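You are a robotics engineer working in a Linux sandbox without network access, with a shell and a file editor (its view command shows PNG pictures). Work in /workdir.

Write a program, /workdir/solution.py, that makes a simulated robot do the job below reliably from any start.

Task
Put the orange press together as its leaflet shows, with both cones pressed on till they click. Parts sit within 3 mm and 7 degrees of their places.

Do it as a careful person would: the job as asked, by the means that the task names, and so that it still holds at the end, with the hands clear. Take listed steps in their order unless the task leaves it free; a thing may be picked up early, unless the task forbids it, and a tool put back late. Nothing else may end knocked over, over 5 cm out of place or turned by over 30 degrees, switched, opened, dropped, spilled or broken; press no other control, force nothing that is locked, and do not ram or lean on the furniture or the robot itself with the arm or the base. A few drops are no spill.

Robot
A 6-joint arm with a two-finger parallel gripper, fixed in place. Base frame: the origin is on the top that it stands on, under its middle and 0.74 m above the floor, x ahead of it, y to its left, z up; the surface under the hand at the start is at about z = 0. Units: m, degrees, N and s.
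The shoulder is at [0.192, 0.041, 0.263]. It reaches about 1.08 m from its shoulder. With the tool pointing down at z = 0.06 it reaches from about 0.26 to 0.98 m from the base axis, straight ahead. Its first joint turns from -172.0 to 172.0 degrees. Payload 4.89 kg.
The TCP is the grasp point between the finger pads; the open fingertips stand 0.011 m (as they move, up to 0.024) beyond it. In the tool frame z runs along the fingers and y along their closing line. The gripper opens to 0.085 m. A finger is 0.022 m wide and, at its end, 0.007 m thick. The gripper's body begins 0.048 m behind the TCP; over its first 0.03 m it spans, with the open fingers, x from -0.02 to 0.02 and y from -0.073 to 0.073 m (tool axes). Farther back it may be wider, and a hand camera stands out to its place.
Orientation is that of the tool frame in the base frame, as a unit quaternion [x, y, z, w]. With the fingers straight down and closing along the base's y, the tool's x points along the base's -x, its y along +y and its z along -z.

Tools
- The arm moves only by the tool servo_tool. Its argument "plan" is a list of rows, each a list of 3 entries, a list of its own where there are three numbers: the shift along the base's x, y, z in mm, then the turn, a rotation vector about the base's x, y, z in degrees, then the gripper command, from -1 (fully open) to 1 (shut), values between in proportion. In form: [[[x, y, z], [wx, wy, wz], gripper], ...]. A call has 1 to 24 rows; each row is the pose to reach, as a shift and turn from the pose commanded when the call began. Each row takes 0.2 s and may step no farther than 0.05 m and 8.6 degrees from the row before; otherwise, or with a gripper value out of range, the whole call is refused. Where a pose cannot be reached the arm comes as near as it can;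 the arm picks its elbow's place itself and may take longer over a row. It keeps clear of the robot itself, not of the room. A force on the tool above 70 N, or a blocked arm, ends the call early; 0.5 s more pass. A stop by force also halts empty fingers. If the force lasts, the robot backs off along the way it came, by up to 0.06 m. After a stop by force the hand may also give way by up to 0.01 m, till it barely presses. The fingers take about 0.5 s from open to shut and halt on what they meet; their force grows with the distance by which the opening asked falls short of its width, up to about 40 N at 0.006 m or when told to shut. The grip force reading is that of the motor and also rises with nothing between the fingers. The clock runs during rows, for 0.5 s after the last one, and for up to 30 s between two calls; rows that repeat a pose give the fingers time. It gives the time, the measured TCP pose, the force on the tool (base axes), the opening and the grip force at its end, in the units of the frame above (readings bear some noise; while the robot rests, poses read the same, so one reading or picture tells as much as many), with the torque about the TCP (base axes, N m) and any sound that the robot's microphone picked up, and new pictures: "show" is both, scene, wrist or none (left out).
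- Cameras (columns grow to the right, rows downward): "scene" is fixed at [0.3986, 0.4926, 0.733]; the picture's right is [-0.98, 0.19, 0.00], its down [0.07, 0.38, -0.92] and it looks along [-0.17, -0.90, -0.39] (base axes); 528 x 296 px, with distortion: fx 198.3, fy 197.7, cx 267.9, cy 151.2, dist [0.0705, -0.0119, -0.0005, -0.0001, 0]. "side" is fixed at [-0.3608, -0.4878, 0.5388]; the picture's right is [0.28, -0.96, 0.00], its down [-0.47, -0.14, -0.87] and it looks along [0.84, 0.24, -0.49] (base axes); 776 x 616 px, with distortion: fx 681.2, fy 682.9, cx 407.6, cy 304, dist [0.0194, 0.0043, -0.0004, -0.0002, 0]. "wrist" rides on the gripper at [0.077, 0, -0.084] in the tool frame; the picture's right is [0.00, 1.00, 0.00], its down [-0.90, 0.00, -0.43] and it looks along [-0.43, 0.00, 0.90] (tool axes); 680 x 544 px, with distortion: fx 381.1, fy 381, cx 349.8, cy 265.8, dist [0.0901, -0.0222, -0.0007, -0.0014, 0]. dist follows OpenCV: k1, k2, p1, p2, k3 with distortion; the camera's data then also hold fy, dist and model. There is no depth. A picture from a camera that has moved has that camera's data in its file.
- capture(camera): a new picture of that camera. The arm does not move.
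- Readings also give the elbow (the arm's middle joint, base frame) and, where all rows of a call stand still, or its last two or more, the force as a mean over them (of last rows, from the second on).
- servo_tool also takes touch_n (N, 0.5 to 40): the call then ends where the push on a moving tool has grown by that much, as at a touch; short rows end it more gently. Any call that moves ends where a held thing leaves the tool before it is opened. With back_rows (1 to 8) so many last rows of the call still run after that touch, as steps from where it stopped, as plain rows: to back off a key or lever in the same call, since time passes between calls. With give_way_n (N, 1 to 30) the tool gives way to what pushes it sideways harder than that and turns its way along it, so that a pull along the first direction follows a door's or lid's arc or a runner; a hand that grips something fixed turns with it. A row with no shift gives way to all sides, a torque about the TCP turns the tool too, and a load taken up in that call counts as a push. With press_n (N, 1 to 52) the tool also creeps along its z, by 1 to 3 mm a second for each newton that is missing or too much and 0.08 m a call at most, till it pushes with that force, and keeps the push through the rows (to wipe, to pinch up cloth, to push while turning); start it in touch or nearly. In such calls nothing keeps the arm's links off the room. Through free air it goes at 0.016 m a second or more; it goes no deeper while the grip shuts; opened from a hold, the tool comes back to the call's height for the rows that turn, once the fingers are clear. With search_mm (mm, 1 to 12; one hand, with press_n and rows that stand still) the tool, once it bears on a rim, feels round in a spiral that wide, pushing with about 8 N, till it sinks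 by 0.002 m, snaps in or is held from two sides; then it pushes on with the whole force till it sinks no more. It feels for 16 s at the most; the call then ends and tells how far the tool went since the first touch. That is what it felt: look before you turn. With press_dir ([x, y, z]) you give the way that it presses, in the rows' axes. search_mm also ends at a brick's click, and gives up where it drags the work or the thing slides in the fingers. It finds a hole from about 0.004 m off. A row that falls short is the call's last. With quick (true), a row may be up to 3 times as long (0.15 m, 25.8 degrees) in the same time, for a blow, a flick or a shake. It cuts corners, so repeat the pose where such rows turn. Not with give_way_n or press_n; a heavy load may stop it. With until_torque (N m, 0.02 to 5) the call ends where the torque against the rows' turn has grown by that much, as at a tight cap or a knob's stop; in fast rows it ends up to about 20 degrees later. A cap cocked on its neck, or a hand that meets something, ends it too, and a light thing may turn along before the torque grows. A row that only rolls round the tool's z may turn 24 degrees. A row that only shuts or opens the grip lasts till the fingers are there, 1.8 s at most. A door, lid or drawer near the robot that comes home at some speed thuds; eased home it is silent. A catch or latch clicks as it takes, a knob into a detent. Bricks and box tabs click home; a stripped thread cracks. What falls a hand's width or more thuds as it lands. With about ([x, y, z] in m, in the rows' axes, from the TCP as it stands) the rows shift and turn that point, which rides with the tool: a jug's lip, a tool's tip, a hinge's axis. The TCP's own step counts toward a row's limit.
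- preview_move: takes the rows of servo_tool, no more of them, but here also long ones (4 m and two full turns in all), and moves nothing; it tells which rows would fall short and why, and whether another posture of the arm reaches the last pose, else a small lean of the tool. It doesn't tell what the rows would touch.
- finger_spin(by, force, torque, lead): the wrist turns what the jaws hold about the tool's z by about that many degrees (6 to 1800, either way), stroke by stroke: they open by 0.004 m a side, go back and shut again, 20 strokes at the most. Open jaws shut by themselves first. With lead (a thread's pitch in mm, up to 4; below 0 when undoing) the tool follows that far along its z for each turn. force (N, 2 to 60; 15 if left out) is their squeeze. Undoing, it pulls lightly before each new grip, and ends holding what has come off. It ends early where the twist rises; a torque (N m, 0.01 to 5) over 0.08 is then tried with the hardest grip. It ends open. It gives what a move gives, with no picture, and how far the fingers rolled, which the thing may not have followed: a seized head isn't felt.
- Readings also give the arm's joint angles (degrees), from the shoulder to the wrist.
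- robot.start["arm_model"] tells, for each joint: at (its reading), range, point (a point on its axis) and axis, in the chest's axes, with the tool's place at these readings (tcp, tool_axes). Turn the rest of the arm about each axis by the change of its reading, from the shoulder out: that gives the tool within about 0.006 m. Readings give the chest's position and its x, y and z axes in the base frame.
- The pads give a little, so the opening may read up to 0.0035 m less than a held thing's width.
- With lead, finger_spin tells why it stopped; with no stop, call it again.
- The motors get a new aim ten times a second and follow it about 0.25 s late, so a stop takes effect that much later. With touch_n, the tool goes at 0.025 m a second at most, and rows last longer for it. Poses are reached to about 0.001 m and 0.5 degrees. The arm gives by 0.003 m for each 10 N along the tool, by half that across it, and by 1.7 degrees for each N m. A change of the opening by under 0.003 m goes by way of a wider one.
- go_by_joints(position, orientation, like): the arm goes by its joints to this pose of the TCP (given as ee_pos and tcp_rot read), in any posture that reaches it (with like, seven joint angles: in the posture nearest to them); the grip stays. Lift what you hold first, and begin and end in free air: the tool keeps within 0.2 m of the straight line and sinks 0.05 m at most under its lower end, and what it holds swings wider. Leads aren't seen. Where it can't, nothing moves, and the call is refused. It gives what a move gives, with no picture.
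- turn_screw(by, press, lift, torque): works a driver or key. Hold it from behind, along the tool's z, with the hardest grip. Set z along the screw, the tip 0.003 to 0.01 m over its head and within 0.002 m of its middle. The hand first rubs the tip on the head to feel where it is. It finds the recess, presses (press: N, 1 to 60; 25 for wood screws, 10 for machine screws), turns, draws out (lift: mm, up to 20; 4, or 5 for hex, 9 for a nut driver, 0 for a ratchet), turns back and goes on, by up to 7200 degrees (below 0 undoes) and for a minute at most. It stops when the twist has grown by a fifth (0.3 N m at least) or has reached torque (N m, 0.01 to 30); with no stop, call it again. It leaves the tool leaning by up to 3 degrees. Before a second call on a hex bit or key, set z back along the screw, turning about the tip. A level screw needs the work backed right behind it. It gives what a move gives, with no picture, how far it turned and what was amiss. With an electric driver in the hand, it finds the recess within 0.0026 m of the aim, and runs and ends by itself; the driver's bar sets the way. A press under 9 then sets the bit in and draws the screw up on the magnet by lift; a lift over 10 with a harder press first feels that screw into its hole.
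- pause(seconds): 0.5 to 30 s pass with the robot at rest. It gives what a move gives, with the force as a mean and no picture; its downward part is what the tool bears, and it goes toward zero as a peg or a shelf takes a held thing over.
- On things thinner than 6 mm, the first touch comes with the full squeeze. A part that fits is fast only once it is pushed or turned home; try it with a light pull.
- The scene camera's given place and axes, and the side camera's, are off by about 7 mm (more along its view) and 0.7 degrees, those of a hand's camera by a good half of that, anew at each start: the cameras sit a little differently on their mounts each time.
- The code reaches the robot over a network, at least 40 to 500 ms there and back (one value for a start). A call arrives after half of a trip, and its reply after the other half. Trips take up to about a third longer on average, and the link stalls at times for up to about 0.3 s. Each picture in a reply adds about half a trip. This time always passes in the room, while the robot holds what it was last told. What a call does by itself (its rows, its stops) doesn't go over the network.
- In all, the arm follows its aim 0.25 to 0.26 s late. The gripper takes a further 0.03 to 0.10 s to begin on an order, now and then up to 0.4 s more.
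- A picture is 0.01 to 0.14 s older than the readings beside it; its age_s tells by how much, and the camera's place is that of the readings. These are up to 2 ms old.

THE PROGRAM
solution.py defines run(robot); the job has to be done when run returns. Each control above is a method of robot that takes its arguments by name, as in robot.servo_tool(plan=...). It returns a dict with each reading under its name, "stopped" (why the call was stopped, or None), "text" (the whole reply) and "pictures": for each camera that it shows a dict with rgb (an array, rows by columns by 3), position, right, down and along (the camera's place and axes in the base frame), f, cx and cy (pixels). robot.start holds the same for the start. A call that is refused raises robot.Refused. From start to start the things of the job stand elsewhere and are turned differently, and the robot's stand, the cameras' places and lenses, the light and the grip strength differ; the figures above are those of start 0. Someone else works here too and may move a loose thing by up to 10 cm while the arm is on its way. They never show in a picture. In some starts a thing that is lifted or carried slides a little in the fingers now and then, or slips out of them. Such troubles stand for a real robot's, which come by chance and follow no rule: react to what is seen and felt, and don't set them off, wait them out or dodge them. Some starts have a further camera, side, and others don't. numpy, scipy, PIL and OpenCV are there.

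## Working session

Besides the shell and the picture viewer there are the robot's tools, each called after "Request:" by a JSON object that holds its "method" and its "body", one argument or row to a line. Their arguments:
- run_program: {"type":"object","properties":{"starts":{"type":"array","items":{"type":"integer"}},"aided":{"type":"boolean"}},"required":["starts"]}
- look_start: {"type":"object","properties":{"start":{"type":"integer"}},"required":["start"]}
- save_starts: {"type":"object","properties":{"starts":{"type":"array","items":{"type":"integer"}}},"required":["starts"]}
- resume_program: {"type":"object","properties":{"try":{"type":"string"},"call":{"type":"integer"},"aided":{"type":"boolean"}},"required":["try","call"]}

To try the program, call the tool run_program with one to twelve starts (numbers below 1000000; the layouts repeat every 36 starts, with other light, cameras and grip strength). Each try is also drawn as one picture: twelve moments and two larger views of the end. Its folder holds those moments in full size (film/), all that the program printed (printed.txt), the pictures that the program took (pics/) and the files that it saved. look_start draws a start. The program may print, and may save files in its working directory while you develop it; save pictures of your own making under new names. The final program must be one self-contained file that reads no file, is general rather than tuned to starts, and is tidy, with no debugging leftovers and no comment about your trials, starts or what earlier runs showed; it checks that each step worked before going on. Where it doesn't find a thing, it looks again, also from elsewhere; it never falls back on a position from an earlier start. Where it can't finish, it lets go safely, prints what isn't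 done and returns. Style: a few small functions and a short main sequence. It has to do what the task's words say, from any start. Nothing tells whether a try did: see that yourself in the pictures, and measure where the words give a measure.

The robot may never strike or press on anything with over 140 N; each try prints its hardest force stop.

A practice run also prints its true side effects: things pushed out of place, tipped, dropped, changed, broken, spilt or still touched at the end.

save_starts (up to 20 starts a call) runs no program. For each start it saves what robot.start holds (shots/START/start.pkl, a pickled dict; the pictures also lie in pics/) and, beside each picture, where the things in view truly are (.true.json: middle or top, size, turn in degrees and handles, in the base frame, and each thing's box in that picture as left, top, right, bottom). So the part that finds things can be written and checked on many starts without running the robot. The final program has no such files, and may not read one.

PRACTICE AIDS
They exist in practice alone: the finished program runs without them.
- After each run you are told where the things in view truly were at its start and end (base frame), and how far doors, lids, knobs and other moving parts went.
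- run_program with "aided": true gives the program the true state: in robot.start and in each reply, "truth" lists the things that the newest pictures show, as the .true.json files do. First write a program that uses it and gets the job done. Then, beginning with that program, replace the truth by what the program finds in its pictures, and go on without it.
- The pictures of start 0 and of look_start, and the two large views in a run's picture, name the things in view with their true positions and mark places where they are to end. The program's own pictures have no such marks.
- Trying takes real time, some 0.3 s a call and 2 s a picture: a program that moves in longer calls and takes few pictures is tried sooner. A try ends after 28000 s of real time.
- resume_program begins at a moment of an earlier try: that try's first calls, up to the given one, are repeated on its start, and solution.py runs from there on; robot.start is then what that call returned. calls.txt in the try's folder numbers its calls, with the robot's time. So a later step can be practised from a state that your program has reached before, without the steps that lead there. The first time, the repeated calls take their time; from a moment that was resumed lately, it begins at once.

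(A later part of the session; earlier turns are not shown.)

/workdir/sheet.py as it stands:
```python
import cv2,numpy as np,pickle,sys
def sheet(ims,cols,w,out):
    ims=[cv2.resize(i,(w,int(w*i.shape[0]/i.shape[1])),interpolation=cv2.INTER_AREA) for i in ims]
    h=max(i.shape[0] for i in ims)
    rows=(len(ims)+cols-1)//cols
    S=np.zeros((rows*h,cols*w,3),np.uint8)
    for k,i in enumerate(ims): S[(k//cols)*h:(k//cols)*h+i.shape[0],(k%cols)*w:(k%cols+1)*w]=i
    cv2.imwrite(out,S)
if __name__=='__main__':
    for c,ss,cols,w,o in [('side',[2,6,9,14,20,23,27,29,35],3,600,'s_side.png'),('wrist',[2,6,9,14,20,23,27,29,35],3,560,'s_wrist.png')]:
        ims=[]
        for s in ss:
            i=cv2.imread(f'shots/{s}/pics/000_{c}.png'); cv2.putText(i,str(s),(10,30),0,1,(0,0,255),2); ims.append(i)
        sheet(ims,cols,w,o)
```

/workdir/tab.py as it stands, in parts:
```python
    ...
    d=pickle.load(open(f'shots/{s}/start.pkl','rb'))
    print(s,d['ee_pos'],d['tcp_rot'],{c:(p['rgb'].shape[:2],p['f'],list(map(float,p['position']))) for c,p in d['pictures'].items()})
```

```bash
cd /workdir; ls runs/006_start3 ; ls -la . ; head -c 1500 runs/006_start3/printed.txt
```

```text
calls.txt
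film
film.png
pics
printed.txt
solution.py
survey.pkl
total 11784
drwxr-xr-x  7 agent agent    4096 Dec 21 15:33 .
drwxr-xr-x 22 root  root     4096 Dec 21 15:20 ..
drwxr-xr-x  2 agent agent    4096 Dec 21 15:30 __pycache__
-rw-r--r--  1 agent agent 1777261 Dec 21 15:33 l0.png
-rw-r--r--  1 agent agent 4435311 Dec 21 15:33 l1.png
-rw-r--r--  1 agent agent    1934 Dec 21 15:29 lib0.py
drwxr-xr-x  2 agent agent    4096 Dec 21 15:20 pics
drwxr-xr-x  6 agent agent    4096 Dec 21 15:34 runs
-rw-r--r--  1 agent agent 3194160 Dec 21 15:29 s_side.png
-rw-r--r--  1 agent agent 2574351 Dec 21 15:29 s_wrist.png
-rw-r--r--  1 agent agent     734 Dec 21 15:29 sheet.py
drwxr-xr-x 38 agent agent    4096 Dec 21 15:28 shots
-rw-r--r--  1 agent agent    1409 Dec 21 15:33 solution.py
drwxr-xr-x  3 agent agent    4096 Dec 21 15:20 start0
-rw-r--r--  1 agent agent     799 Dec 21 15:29 tab.py
-rw-r--r--  1 agent agent   34018 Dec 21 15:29 tab.txt
motor p [0.5547, -0.2325, 0.1651] F [-1.0, -0.1, 0.1] M [-0.01, 0.01, -0.03] w 0.0851 0.0 None {}
motor p [0.4741, -0.232, 0.1461] F [-0.1, -0.4, -0.3] M [-0.01, -0.03, -0.02] w 0.0851 0.2 None {}
motor p [0.535, -0.208, 0.1639] F [0.4, 0.1, 0.6] M [-0.03, 0.02, 0.0] w 0.0851 0.1 None {}
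jug p [0.7648, -0.2498, 0.1599] F [0.7, -0.6, -0.4] M [0.0, 0.02, 0.02] w 0.0851 0.0 None {}
jug p [0.6723, -0.2488, 0.1329] F [-0.5, -0.8, -0.3] M [-0.02, -0.01, -0.01] w 0.0851 0.0 None {}
jug p [0.7475, -0.2121, 0.1547] F [0.4, 0.5, 0.1] M [-0.02, 0.0, 0.03] w 0.0851 0.1 None {}
large p [0.8868, -0.2397, 0.1949] F [-0.3, -0.2, 0.8] M [-0.01, 0.01, 0.02] w 0.0851 0.0 None {}
large p [0.9075, -0.2527, 0.0851] F [0.0, -0.6, 0.2] M [-0.01, 0.01, 0.02] w 0.0851 0.0 None {}
large p [0.9246, -0.2561, 0.0855] F [0.4, -0.3, 0.4] M [-0.01, -0.01, 0.0] w 0.0851 0.0 None {}
disc p [0.9024, -0.3384, 0.1838] F [-0.2, -0.7, 0.5] M [0.05, 0.0, -0.04] w 0.0851 0.0 None {}
disc p [0.8822, -0.3826, 0.0878] F [0.3, 0.5, 0.0] M [0.02, 0.02, 0.02] w 0.0851 0.0 None {}
disc p [0.8771, -0.4137, 0.0893] F [0.0, -0.5, -0.5] M [0.0, 0.01, -0.05] w 0.0851 0.0 None {}
sweeper p [0.7169, -0.4502, 0.0858] F [0.4, 0.5, -0.8] M [-0.01, -0.02, 0.0] w 0.0851 0.0 None {}
sweeper p [0.7171, -0.3993, 0.0867] F [0.1, -0.3, 0.0] M [0.02, -0.01, -0.01] w 0.0851 0.0 None {}
sweeper p [0.7155, -0.4234, 0.0868] F [1.2, 0.2, -0.6] M [0.0, 0.0, -0.01] w 0.0851 0.0 None {}
basket p [0.3512, -0.449, 0.1164] F [-0.1, 0.0, -0.1] M [0.01, 
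```

```bash
cd /workdir; cat > v1.py <<'E'
import pickle,cv2,numpy as np
from sheet import sheet
o=pickle.load(open('runs/006_start3/survey.pkl','rb'))
def g(l): 
    i=l['pictures']['wrist']['rgb'][:,:,::-1]/255.
    return (255*np.clip(i*1.2,0,1)**0.7).astype(np.uint8)[::-1,::-1]
ks=list(o)
for j in range(3):
    sheet([g(o[k])[70:500,90:590] for k in ks[j*9:j*9+9]],3,640,f'p{j}.png')
print(o[ks[0]]['truth'])
E
python3 v1.py
```

```text
[{'name': 'press motor', 'centre': [0.535, -0.232, 0.04], 'size': [0.142, 0.142, 0.08], 'yaw': 175.0, 'tilt': 0, 'foot_top_z': [0.0, 0.08]}, {'name': 'juice jug', 'centre': [0.748, -0.249, 0.044], 'size': [0.176, 0.14, 0.072], 'yaw': -159.0, 'tilt': 0, 'foot_top_z': [0.008, 0.08]}, {'name': 'drive spindle', 'centre': [0.378, -0.277, 0.056], 'size': [0.017, 0.017, 0.096], 'yaw': 180.0, 'tilt': 0, 'foot_top_z': [0.008, 0.104]}, {'name': 'pulp disc', 'centre': [0.882, -0.417, 0.019], 'size': [0.114, 0.114, 0.021], 'yaw': -179.0, 'tilt': 0, 'foot_top_z': [0.008, 0.029]}, {'name': 'strainer basket', 'centre': [0.352, -0.428, 0.027], 'size': [0.145, 0.145, 0.039], 'yaw': 180.0, 'tilt': 0, 'foot_top_z': [0.008, 0.047]}, {'name': 'pulp sweeper', 'centre': [0.717, -0.425, 0.021], 'size': [0.104, 0.104, 0.026], 'yaw': -159.0, 'tilt': 0, 'foot_top_z': [0.008, 0.034]}, {'name': 'dust cover', 'centre': [0.198, -0.291, 0.053], 'size': [0.136, 0.136, 0.089], 'yaw': 180.0, 'tilt': 0, 'foot_top_z': [0.008, 0.097]}, {'name': 'small cone', 'centre': [0.312, -0.293, 0.029], 'size': [0.057, 0.057, 0.041], 'yaw': 178.0, 'tilt': 0, 'foot_top_z': [0.008, 0.049]}, {'name': 'large cone', 'centre': [0.924, -0.252, 0.034], 'size': [0.057, 0.057, 0.051], 'yaw': -6.0, 'tilt': 0, 'foot_top_z': [0.008, 0.059]}, {'name': 'parts board', 'centre': [0.79, -0.338, 0.004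], 'size': [0.32, 0.29, 0.008], 'yaw': -179.0, 'tilt': 0, 'foot_top_z': [0.0, 0.008]}, {'name': 'parts board', 'centre': [0.277, -0.362, 0.016], 'size': [0.32, 0.29, 0.032], 'yaw': 180.0, 'tilt': 0, 'foot_top_z': [0.0, 0.032]}, {'name': 'orange press leaflet', 'centre': [0.79, -0.58, 0.133], 'size': [0.42, 0.193, 0.265], 'yaw': -179.0, 'tilt': 0, 'foot_top_z': [0.0, 0.265]}]
```

View /workdir/p0.png

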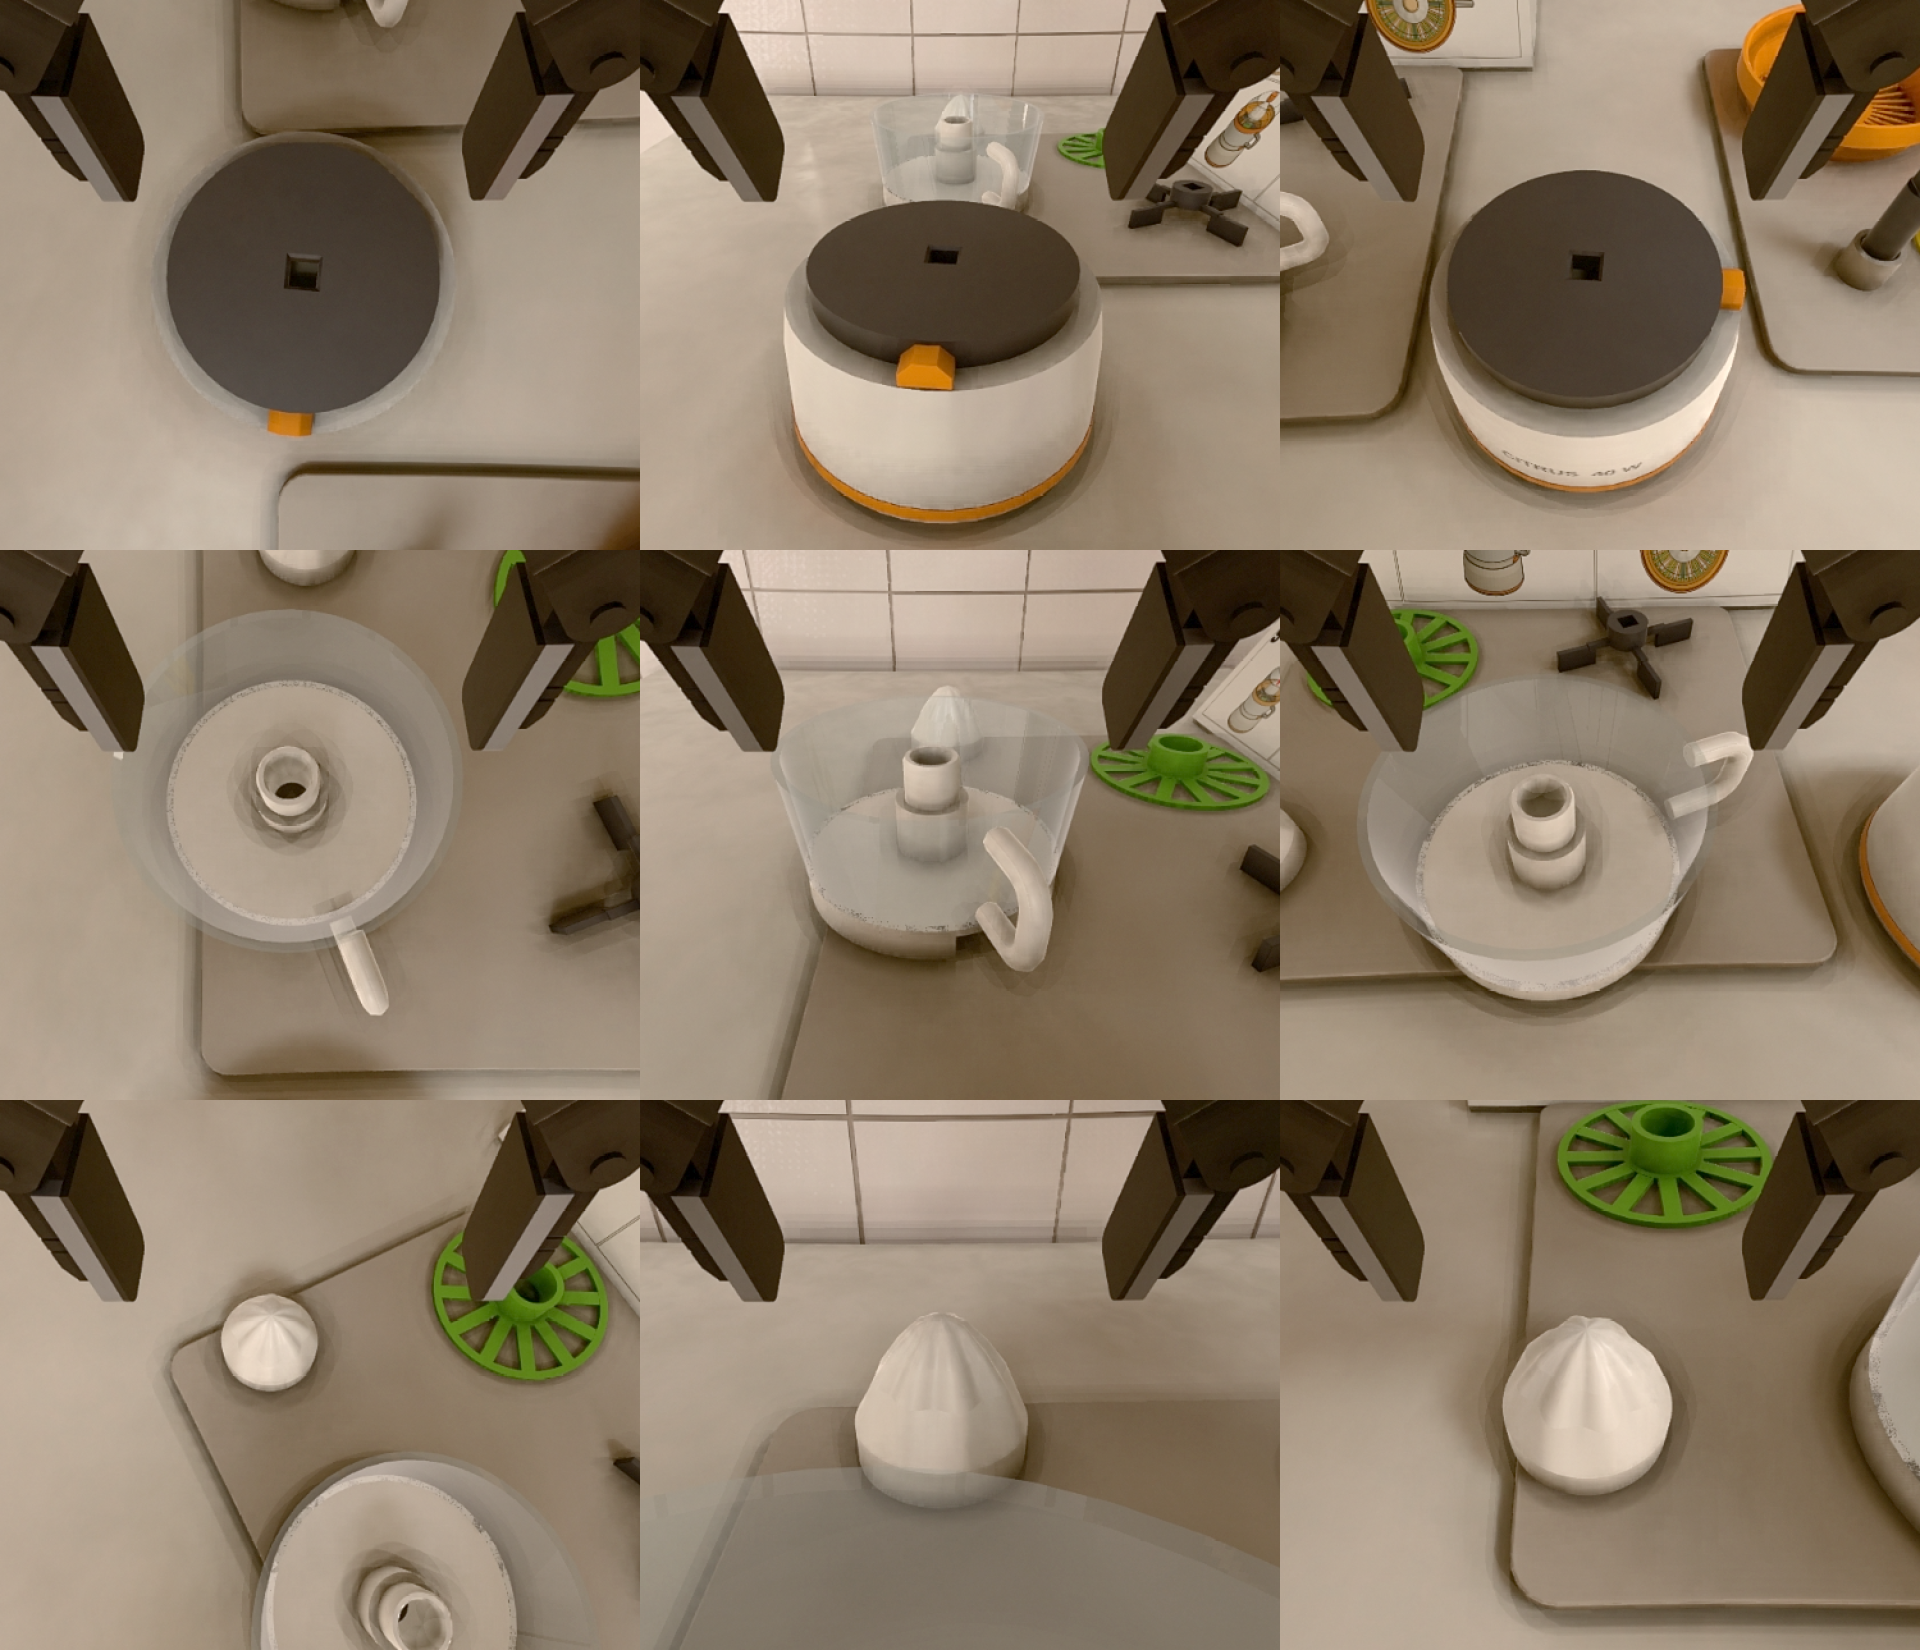

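View /workdir/p1.png

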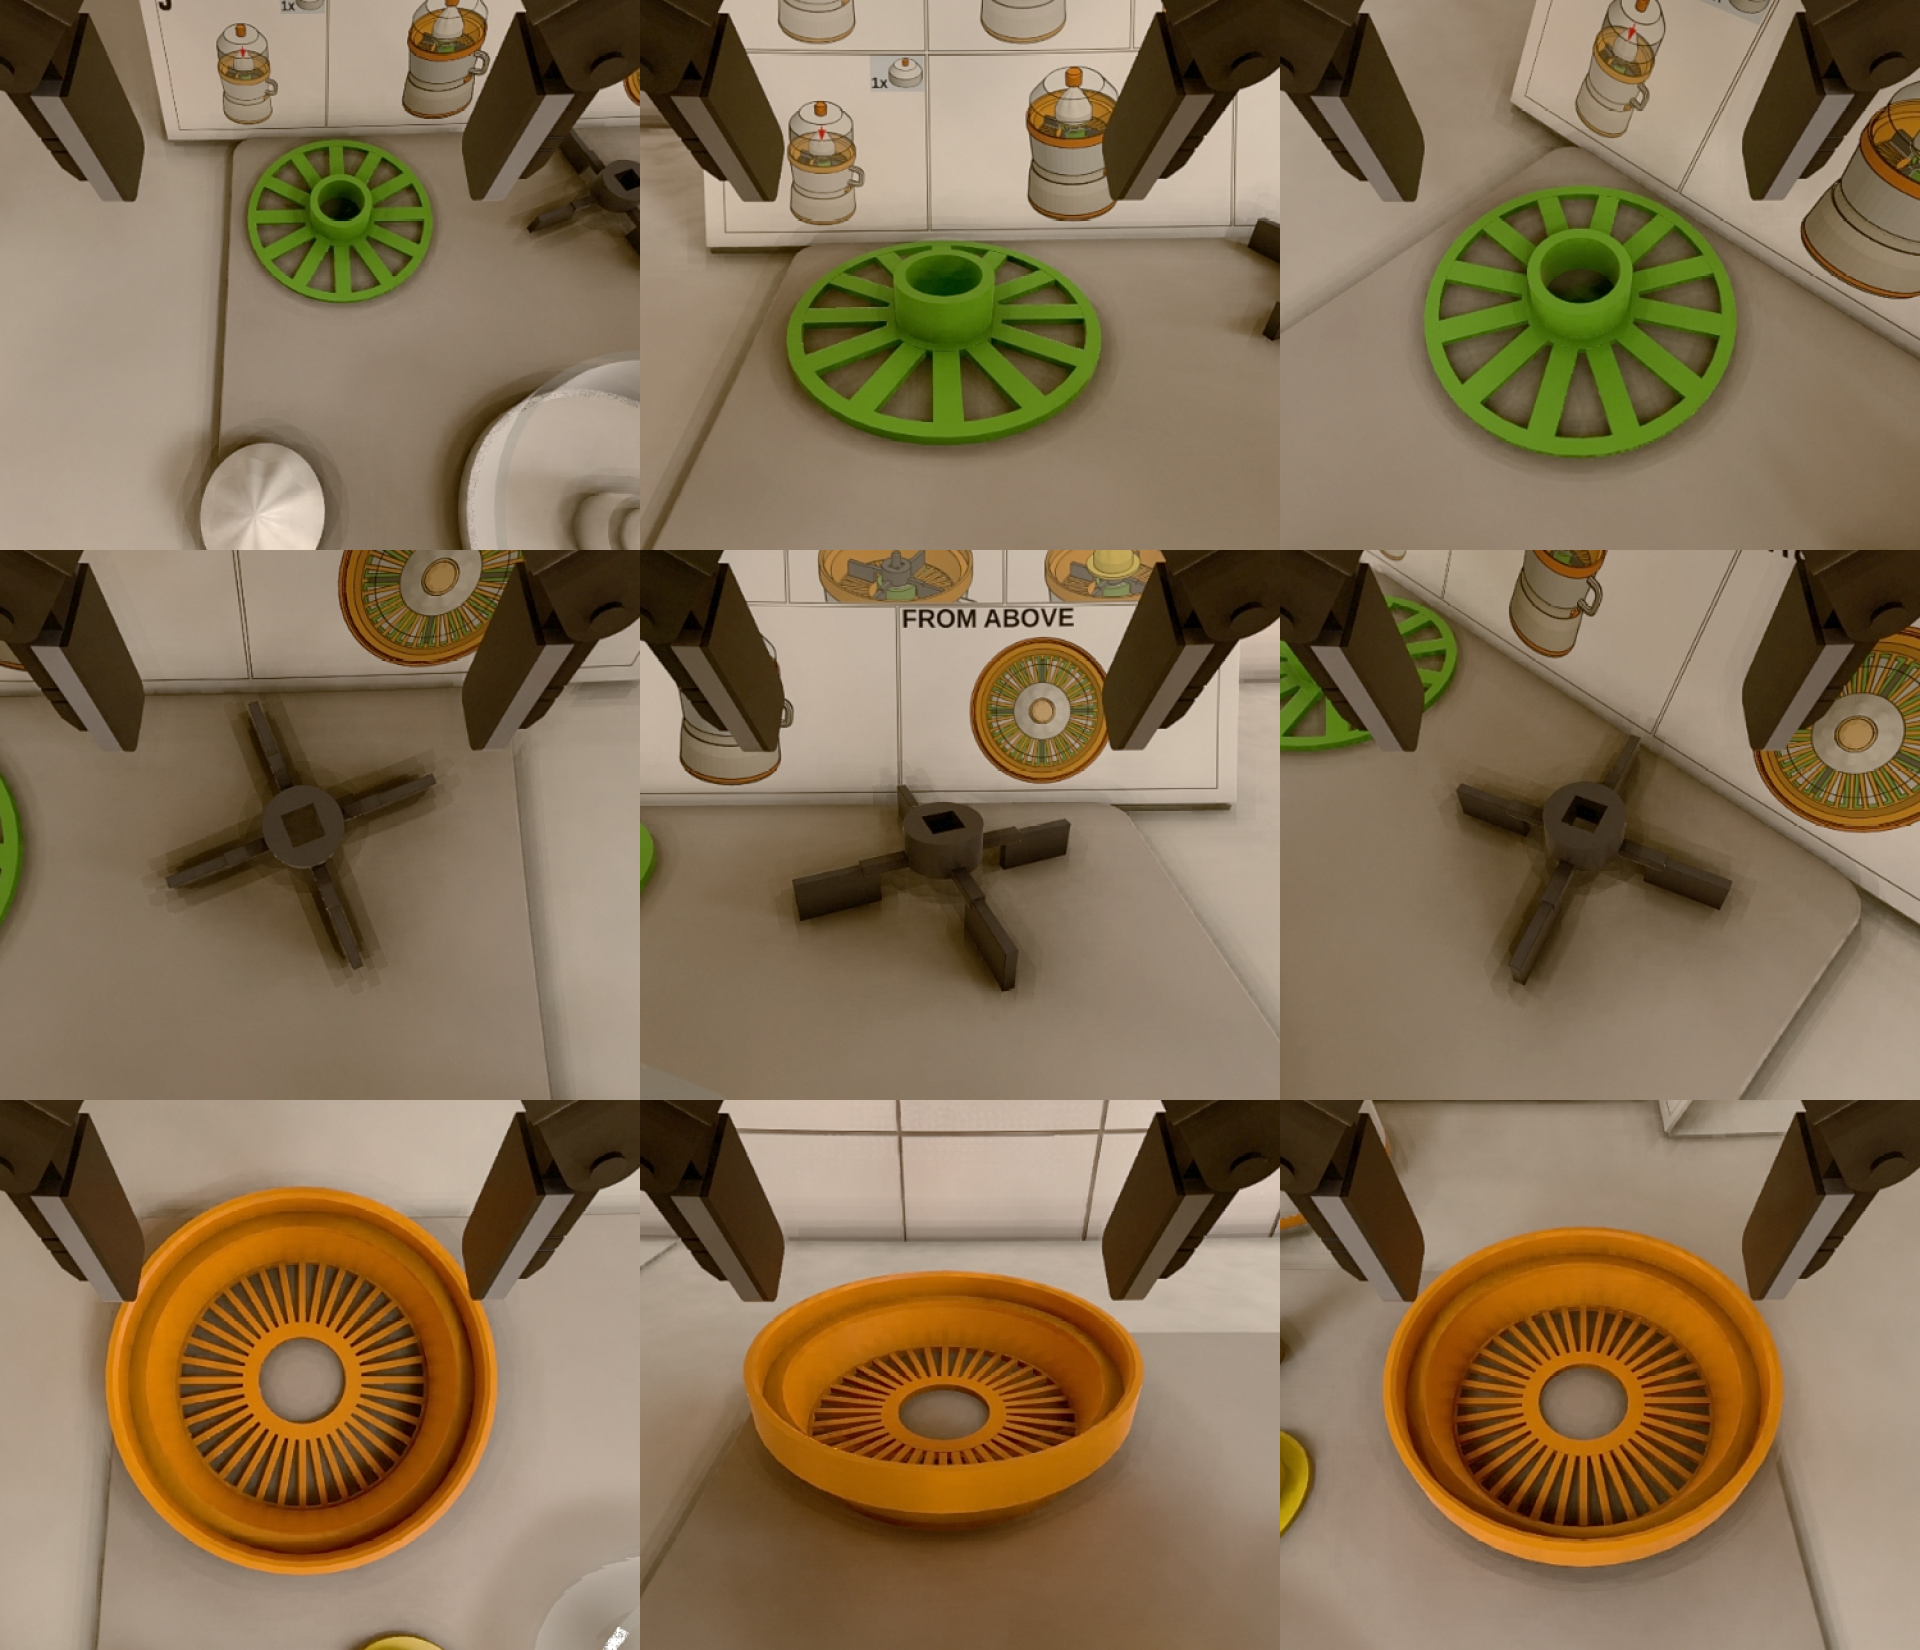

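View /workdir/p2.png

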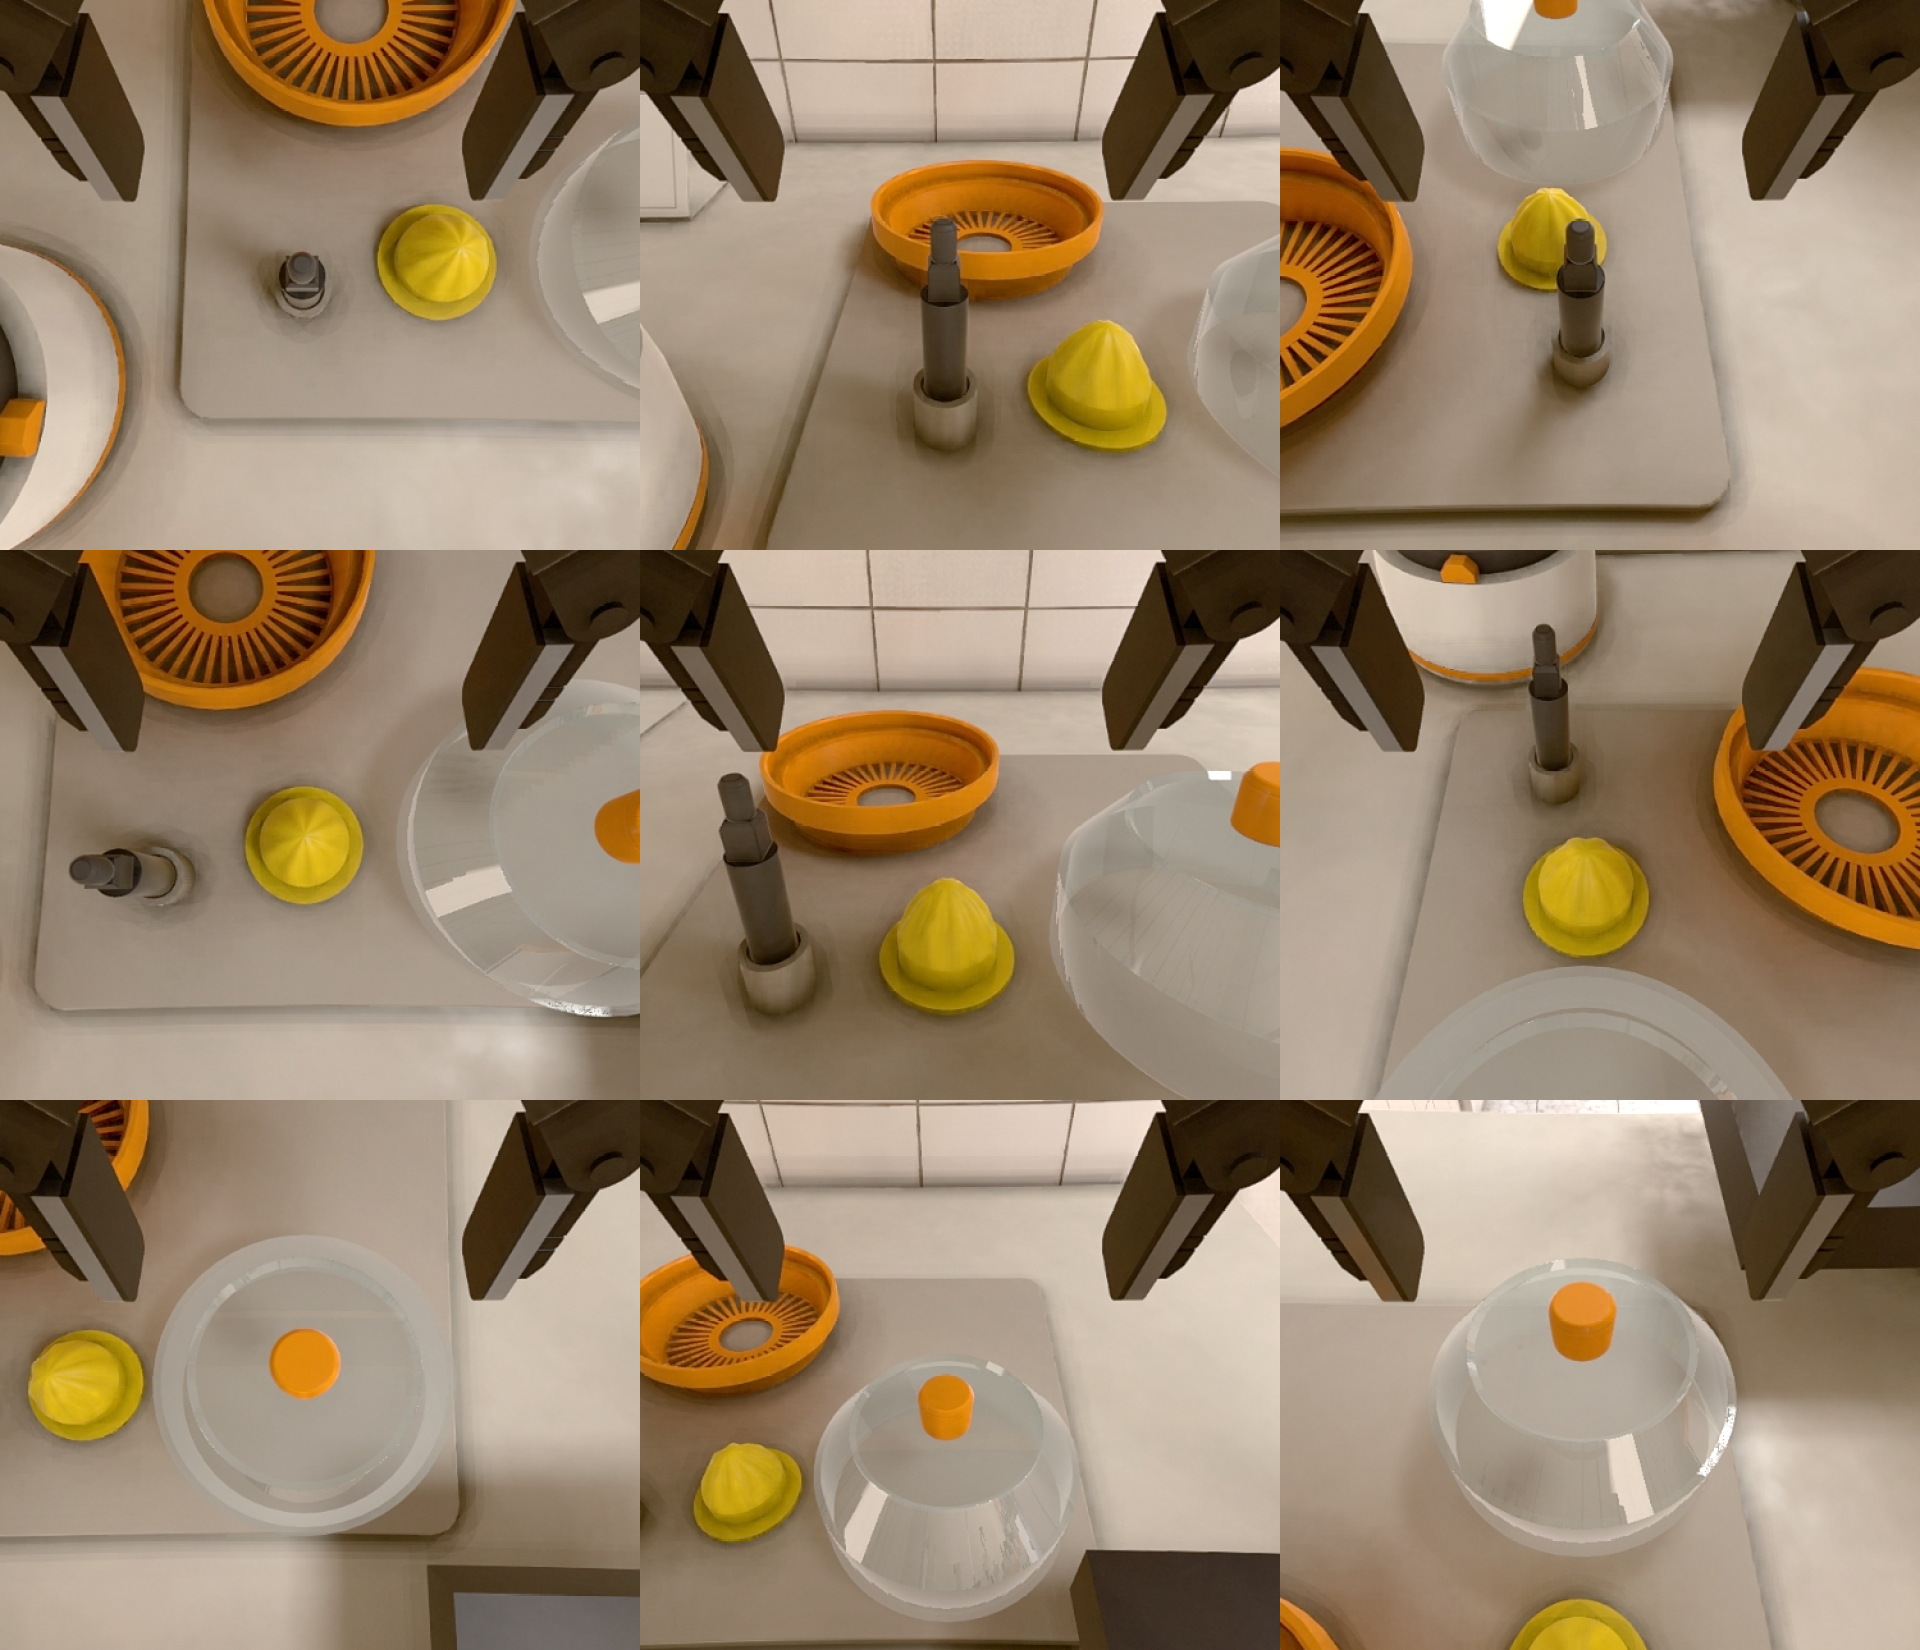

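```bash
cd /workdir; cat > geo.py <<'E'
import numpy as np, cv2, pickle
from scipy.spatial.transform import Rotation as Rot
from scipy.optimize import least_squares
from scipy.ndimage import map_coordinates
class View:
    def __init__(s,pic):
        s.pic=pic; s.rgb=pic['rgb']
        s.C0=np.array(pic['position'],float)
        s.R0=Rot.from_matrix(np.array([pic['right'],pic['down'],pic['along']]).T).as_matrix()
        s.f=np.array([pic['f'],pic.get('fy',pic['f'])]); s.c=np.array([pic['cx'],pic['cy']]); s.d=np.array(pic['dist'])
        s.img=cv2.GaussianBlur(np.log(s.rgb.astype(np.float32)+12),(0,0),0.7)
    def pose(s,m):
        return s.C0+s.R0@m[:3]/1000, s.R0@Rot.from_rotvec(m[3:6],degrees=True).as_matrix()
    def proj(s,P,m):
        C,R=s.pose(m); q=(P-C)@R; x,y=q[...,0]/q[...,2],q[...,1]/q[...,2]
        k1,k2,p1,p2,k3=s.d; r=x*x+y*y; g=1+r*(k1+r*(k2+r*k3))
        o=np.stack([x*g+2*p1*x*y+p2*(r+2*x*x),y*g+p1*(r+2*y*y)+2*p2*x*y],-1)*s.f+s.c
        if len(m)>6: o=(o-s.c)*(1+m[6]/100)+s.c
        return o
    def ray(s,uv,m):
        K=np.array([[s.f[0],0,s.c[0]],[0,s.f[1],s.c[1]],[0,0,1]])
        n=cv2.undistortPoints(np.array(uv,float).reshape(-1,1,2),K,s.d)[:,0]
        C,R=s.pose(m); return C,np.c_[n,np.ones(len(n))]@R.T
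    def edges(s,uv,n,w):
        t=np.arange(-w-1,w+1.01,0.5)
        tn=n[:,::-1]*[1,-1]
        prof=0
        for a in (-1,0,1):
            q=(uv[:,None]+t[None,:,None]*n[:,None]+a*tn[:,None]).astype(np.float32)
            prof=prof+cv2.remap(s.img,q[...,0],q[...,1],cv2.INTER_LINEAR)/3
        g=np.linalg.norm(prof[:,2:]-prof[:,:-2],axis=2); t=t[1:-1]
        pk=(g[:,1:-1]>=g[:,2:])&(g[:,1:-1]>g[:,:-2])
        k=np.argmax(g[:,1:-1]*pk*np.exp(-(t[1:-1]/w)**2),1)+1; i=np.arange(len(k))
        a,b,c=g[i,k-1],g[i,k],g[i,k+1]
        off=t[k]+0.25*np.clip((a-c)/np.minimum(a-2*b+c,-1e-9),-1,1)
        return off,b*pk[i,k-1]
def circ(r,z,a):
    return np.c_[r*np.cos(a),r*np.sin(a),np.full(len(a),z)]
def plane(v,m,o,ex,ey,x0,x1,y0,y1,ppm=8,gam=0.6,grid=5):
    xs=np.arange(x0,x1,1/ppm); ys=np.arange(y1,y0,-1/ppm)
    P=o+(xs[None,:,None]*ex+ys[:,None,None]*ey)/1000
    q=v.proj(P,m).astype(np.float32)
    im=cv2.remap(v.rgb[:,:,::-1].copy(),q[...,0],q[...,1],cv2.INTER_CUBIC).astype(float)
    im=(255*np.clip(im/np.percentile(im,99.5),0,1)**gam).astype(np.uint8)
    for x in range(int(np.ceil(x0/grid))*grid,int(x1),grid):
        for y in range(int(np.ceil(y0/grid))*grid,int(y1),grid):
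            cv2.circle(im,(int((x-x0)*ppm),int((y1-y)*ppm)),2 if x%10==0 and y%10==0 else 1,(255,0,0),-1)
        if x%10==0: cv2.putText(im,str(x),(int((x-x0)*ppm)-8,im.shape[0]-4),0,0.4,(0,0,255),1)
    for y in range(int(np.ceil(y0/10))*10,int(y1),10): cv2.putText(im,str(y),(2,int((y1-y)*ppm)+4),0,0.4,(0,0,255),1)
    return im
E
cat > cal1.py <<'E'
from geo import *
o=pickle.load(open('runs/006_start3/survey.pkl','rb'))
V={k:View(l['pictures']['wrist']) for k,l in o.items()}
# circles: part, truth xy, r, z, views, side(+1 far half only, 0 all)
C=[('motor',(535,-232),55,80,1),('basket',(352,-428),72.5,47,1),('basket',(352,-428),20,11,-1),('disc',(882,-417),57,11,1),('cover',(198,-291),11,97,1),('small',(312,-293),28.5,11,0)]
names=list(dict.fromkeys(c[0] for c in C))
x=np.r_[np.zeros(7),np.zeros(2*len(names)),np.array([c[2:4] for c in C],float).ravel()]
x0=x.copy()
def pts(x,j,a):
    n,xy,_,_,_=C[j]; k=7+2*names.index(n); r,z=x[7+2*len(names)+2*j:][:2]
    return (circ(r,z,a)+np.r_[np.array(xy)+x[k:k+2],0])/1000
for w in (14,10,6,4,3,2,2):
    obs=[]
    for j,c in enumerate(C):
        for k,v in V.items():
            if k[0]!=c[0]: continue
            a=np.linspace(0,2*np.pi,120,endpoint=False)
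            e=v.C0*1000-np.r_[c[1],c[3]]
            if c[0]=='motor': keep=np.cos(a)*e[0]+np.sin(a)*e[1]<c[2]
            elif c[4]==1: keep=np.cos(a)*e[0]+np.sin(a)*e[1]<c[2]
            elif c[4]==-1: keep=(np.cos(a)*e[0]+np.sin(a)*e[1]>-c[2])&(k[2]<50)
            else: keep=(np.cos(a)*e[0]+np.sin(a)*e[1]<c[2])&(k[2]<20)
            a=a[keep]
            if not len(a): continue
            uv=v.proj(pts(x,j,a),x[:7]); t=v.proj(pts(x,j,a+1e-3),x[:7])-uv; n=t[:,::-1]*[1,-1]; n/=np.linalg.norm(n,axis=1)[:,None]
            off,st=v.edges(uv,n,w); g=st>0.05
            obs.append((j,v,a[g],(uv+off[:,None]*n)[g],n[g],k))
    def res(x): return np.concatenate([((v.proj(pts(x,j,a),x[:7])-q)*n).sum(1) for j,v,a,q,n,k in obs]+[(x[7:7+2*len(names)])/0.5,[x[6]*100,(x[8+2*len(names)]-80)*10]])
    x=least_squares(res,x,loss='cauchy',f_scale=w/6).x
    print(w,np.round(x,2),np.median(abs(res(x))))
for j,v,a,q,n,k in obs:
    r=((v.proj(pts(x,j,a),x[:7])-q)*n).sum(1); print(k,j,len(a),np.round(np.median(r),2),np.round(np.median(abs(r)),2))
np.save('m3.npy',x[:6])
E
python3 cal1.py
```

```text
14 [ 1.400e+00  1.470e+00  2.298e+01 -6.200e-01 -6.900e-01  7.100e-01
 -0.000e+00  7.300e-01 -3.500e-01  6.800e-01 -5.500e-01  7.100e-01
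  6.000e-02  1.070e+00  1.170e+00  1.190e+00 -5.000e-02  4.708e+01
  7.742e+01  6.036e+01  4.328e+01  1.621e+01  1.239e+01  4.640e+01
  1.348e+01  8.640e+00  9.956e+01  2.242e+01  2.639e+01] 0.7560627586628067
10 [ 9.0000e-01  6.0000e-02  1.9690e+01 -1.2500e+00 -6.1000e-01  4.8000e-01
 -0.0000e+00  6.3000e-01 -5.4000e-01  5.3000e-01 -7.8000e-01  6.0000e-01
 -3.0000e-02  8.9000e-01  1.6100e+00  9.4000e-01 -3.0000e-02  4.7430e+01
  7.8870e+01  6.1240e+01  4.4090e+01  1.6550e+01  1.3040e+01  4.7690e+01
  1.1990e+01  9.6300e+00  1.0016e+02  2.2320e+01  3.1090e+01] 0.4433774811551643
6 [ 1.2500e+00  7.6000e-01  2.0780e+01 -1.0300e+00 -7.0000e-01  4.1000e-01
 -0.0000e+00  6.1000e-01 -4.9000e-01  4.8000e-01 -7.4000e-01  9.8000e-01
 -2.7000e-01  1.0000e+00  1.5200e+00  9.7000e-01 -2.0000e-02  4.7140e+01
  7.8710e+01  6.0910e+01  4.3920e+01  1.6480e+01  1.3330e+01  4.7500e+01
  1.2050e+01  9.6200e+00  1.0002e+02  2.2190e+01  3.0490e+01] 0.36062495827573354
4 [ 1.3300e+00  1.2100e+00  2.1470e+01 -9.2000e-01 -7.1000e-01  2.7000e-01
 -0.0000e+00  6.6000e-01 -4.4000e-01  4.1000e-01 -7.1000e-01  1.3000e+00
 -5.9000e-01  1.0600e+00  1.3700e+00  1.0300e+00 -1.0000e-02  4.6920e+01
  7.8750e+01  6.0640e+01  4.4000e+01  1.6360e+01  1.3660e+01  4.7380e+01
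  1.2000e+01  9.5800e+00  1.0002e+02  2.1970e+01  3.1510e+01] 0.30119242707890803
3 [  1.3    1.37  21.47  -0.88  -0.69   0.2   -0.     0.68  -0.4    0.38
  -0.72   1.4   -0.71   1.06   1.3    1.09  -0.    46.89  78.79  60.63
  44.05  16.34  13.73  47.42  11.97   9.59 100.03  21.93  32.23] 0.2754169251483417
2 [ 1.32  1.58 21.65 -0.82 -0.71  0.23 -0.    0.68 -0.4   0.36 -0.76  1.38
 -0.71  1.04  1.23  1.1  -0.   46.84 78.72 60.55 44.02 16.37 13.86 47.36
 11.94  9.58 99.94 21.89 32.69] 0.2484749691831002
2 [ 1.31  1.54 21.66 -0.83 -0.71  0.22 -0.    0.68 -0.39  0.35 -0.76  1.42
 -0.73  1.04  1.24  1.11 -0.   46.83 78.74 60.54 44.03 16.35 13.84 47.36
 11.9   9.58 99.97 21.91 32.62] 0.25125536114675806
('motor', 0, 8) 0 119 0.0 0.11
('motor', 0, 58) 0 73 -0.17 0.22
('motor', -90, 35) 0 79 0.56 0.56
('basket', -90, 8) 1 117 0.08 0.29
('basket', -90, 58) 1 77 0.03 0.34
('basket', 0, 35) 1 89 -0.04 0.27
('basket', -90, 8) 2 94 0.01 0.09
('basket', 0, 35) 2 67 -0.05 0.32
('disc', -90, 8) 3 64 -0.14 0.64
('disc', -90, 58) 3 57 -0.06 0.52
('disc', -45, 35) 3 85 0.05 0.21
('cover', -90, 8) 4 76 0.0 0.12
('cover', -90, 58) 4 63 -0.03 0.1
('cover', -180, 35) 4 36 0.2 0.54
('small', -90, 8) 5 120 0.02 0.19
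```

```bash
cd /workdir; sed -i 's/\[x\[6\]\*100,(x\[8+2\*len(names)\]-80)\*10\]\]/[x[6]*100,(x[8+2*len(names)]-80)*10],(x-x0)[7+2*len(names)+np.array([2,3,6,9,10])]*10]/; s/^from geo import \*/from geo import *\nnp.set_printoptions(suppress=True,linewidth=200)/; s/,loss=.cauchy.,f_scale=w\/6)/,loss=lambda z:np.array([np.where(np.arange(len(z))<len(z)-17,np.log1p(z),z),np.where(np.arange(len(z))<len(z)-17,1\/(1+z),1),0*z]),f_scale=w\/6)/' cal1.py; python3 cal1.py
```

```text
14 [ -1.18  -1.42 -10.39  -1.51   0.05   0.03  -0.     0.62  -0.35   0.61  -0.76   0.51  -0.18   0.55   0.7    1.28  -1.07  55.61  79.87  72.31  46.81  19.39   9.02  57.05  11.38  11.08  97.02  28.46
   8.73] 0.7837337551478467
10 [  0.63   0.67 -12.36  -1.09  -0.46   0.18  -0.     0.77  -0.44   0.58  -0.8   -0.73  -0.31   1.15  -0.6    0.9   -0.95  56.05  80.16  72.73  47.01  19.67   9.86  56.84   8.97  11.49  96.54  28.47
  10.7 ] 0.455576274062042
6 [  0.29   1.   -12.34  -1.01  -0.36   0.09  -0.     0.75  -0.42   0.53  -0.75  -1.04  -0.41   1.18  -0.6    0.95  -0.9   56.01  80.16  72.73  47.04  19.63   9.91  56.78   8.75  11.55  96.65  28.47
  10.12] 0.3730882484987948
4 [  0.38   1.28 -12.07  -0.94  -0.37   0.04  -0.     0.74  -0.36   0.47  -0.69  -0.99  -0.38   1.28  -0.68   0.92  -0.96  55.91  80.15  72.67  47.01  19.58   9.99  56.85   8.47  11.49  96.76  28.47
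   9.22] 0.3246719193518497
3 [  0.23   1.51 -11.93  -0.87  -0.34   0.02  -0.     0.71  -0.35   0.45  -0.69  -0.9   -0.26   1.31  -0.67   0.74  -1.    55.85  80.12  72.61  46.99  19.58  10.03  56.93   8.29  11.46  96.82  28.47
   7.98] 0.3025999937362753
2 [ -0.49   1.95 -11.85  -0.75  -0.16   0.    -0.     0.68  -0.36   0.39  -0.71  -0.74   0.15   1.31  -0.5    0.66  -0.92  55.82  80.08  72.56  46.97  19.6   10.14  56.97   8.3   11.42  96.9   28.47
   7.28] 0.28381705093715404
2 [ -0.7    2.1  -11.84  -0.72  -0.11   0.02  -0.     0.68  -0.37   0.37  -0.71  -0.71   0.29   1.31  -0.45   0.67  -0.9   55.81  80.07  72.55  46.97  19.59  10.18  56.98   8.3   11.39  96.9   28.47
   7.26] 0.28581314247198725
('motor', 0, 8) 0 119 -0.05 0.14
('motor', 0, 58) 0 73 -0.02 0.11
('motor', -90, 35) 0 79 0.33 0.36
('basket', -90, 8) 1 117 -0.0 0.22
('basket', -90, 58) 1 78 0.07 0.31
('basket', 0, 35) 1 89 -0.03 0.17
('basket', -90, 8) 2 94 -0.01 0.23
('basket', 0, 35) 2 67 0.02 0.35
('disc', -90, 8) 3 66 -0.25 0.93
('disc', -90, 58) 3 60 0.44 0.93
('disc', -45, 35) 3 58 -0.13 0.73
('cover', -90, 8) 4 70 0.48 0.7
('cover', -90, 58) 4 63 -0.68 0.68
('cover', -180, 35) 4 63 -0.13 0.29
('small', -90, 8) 5 120 -0.04 0.17
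```

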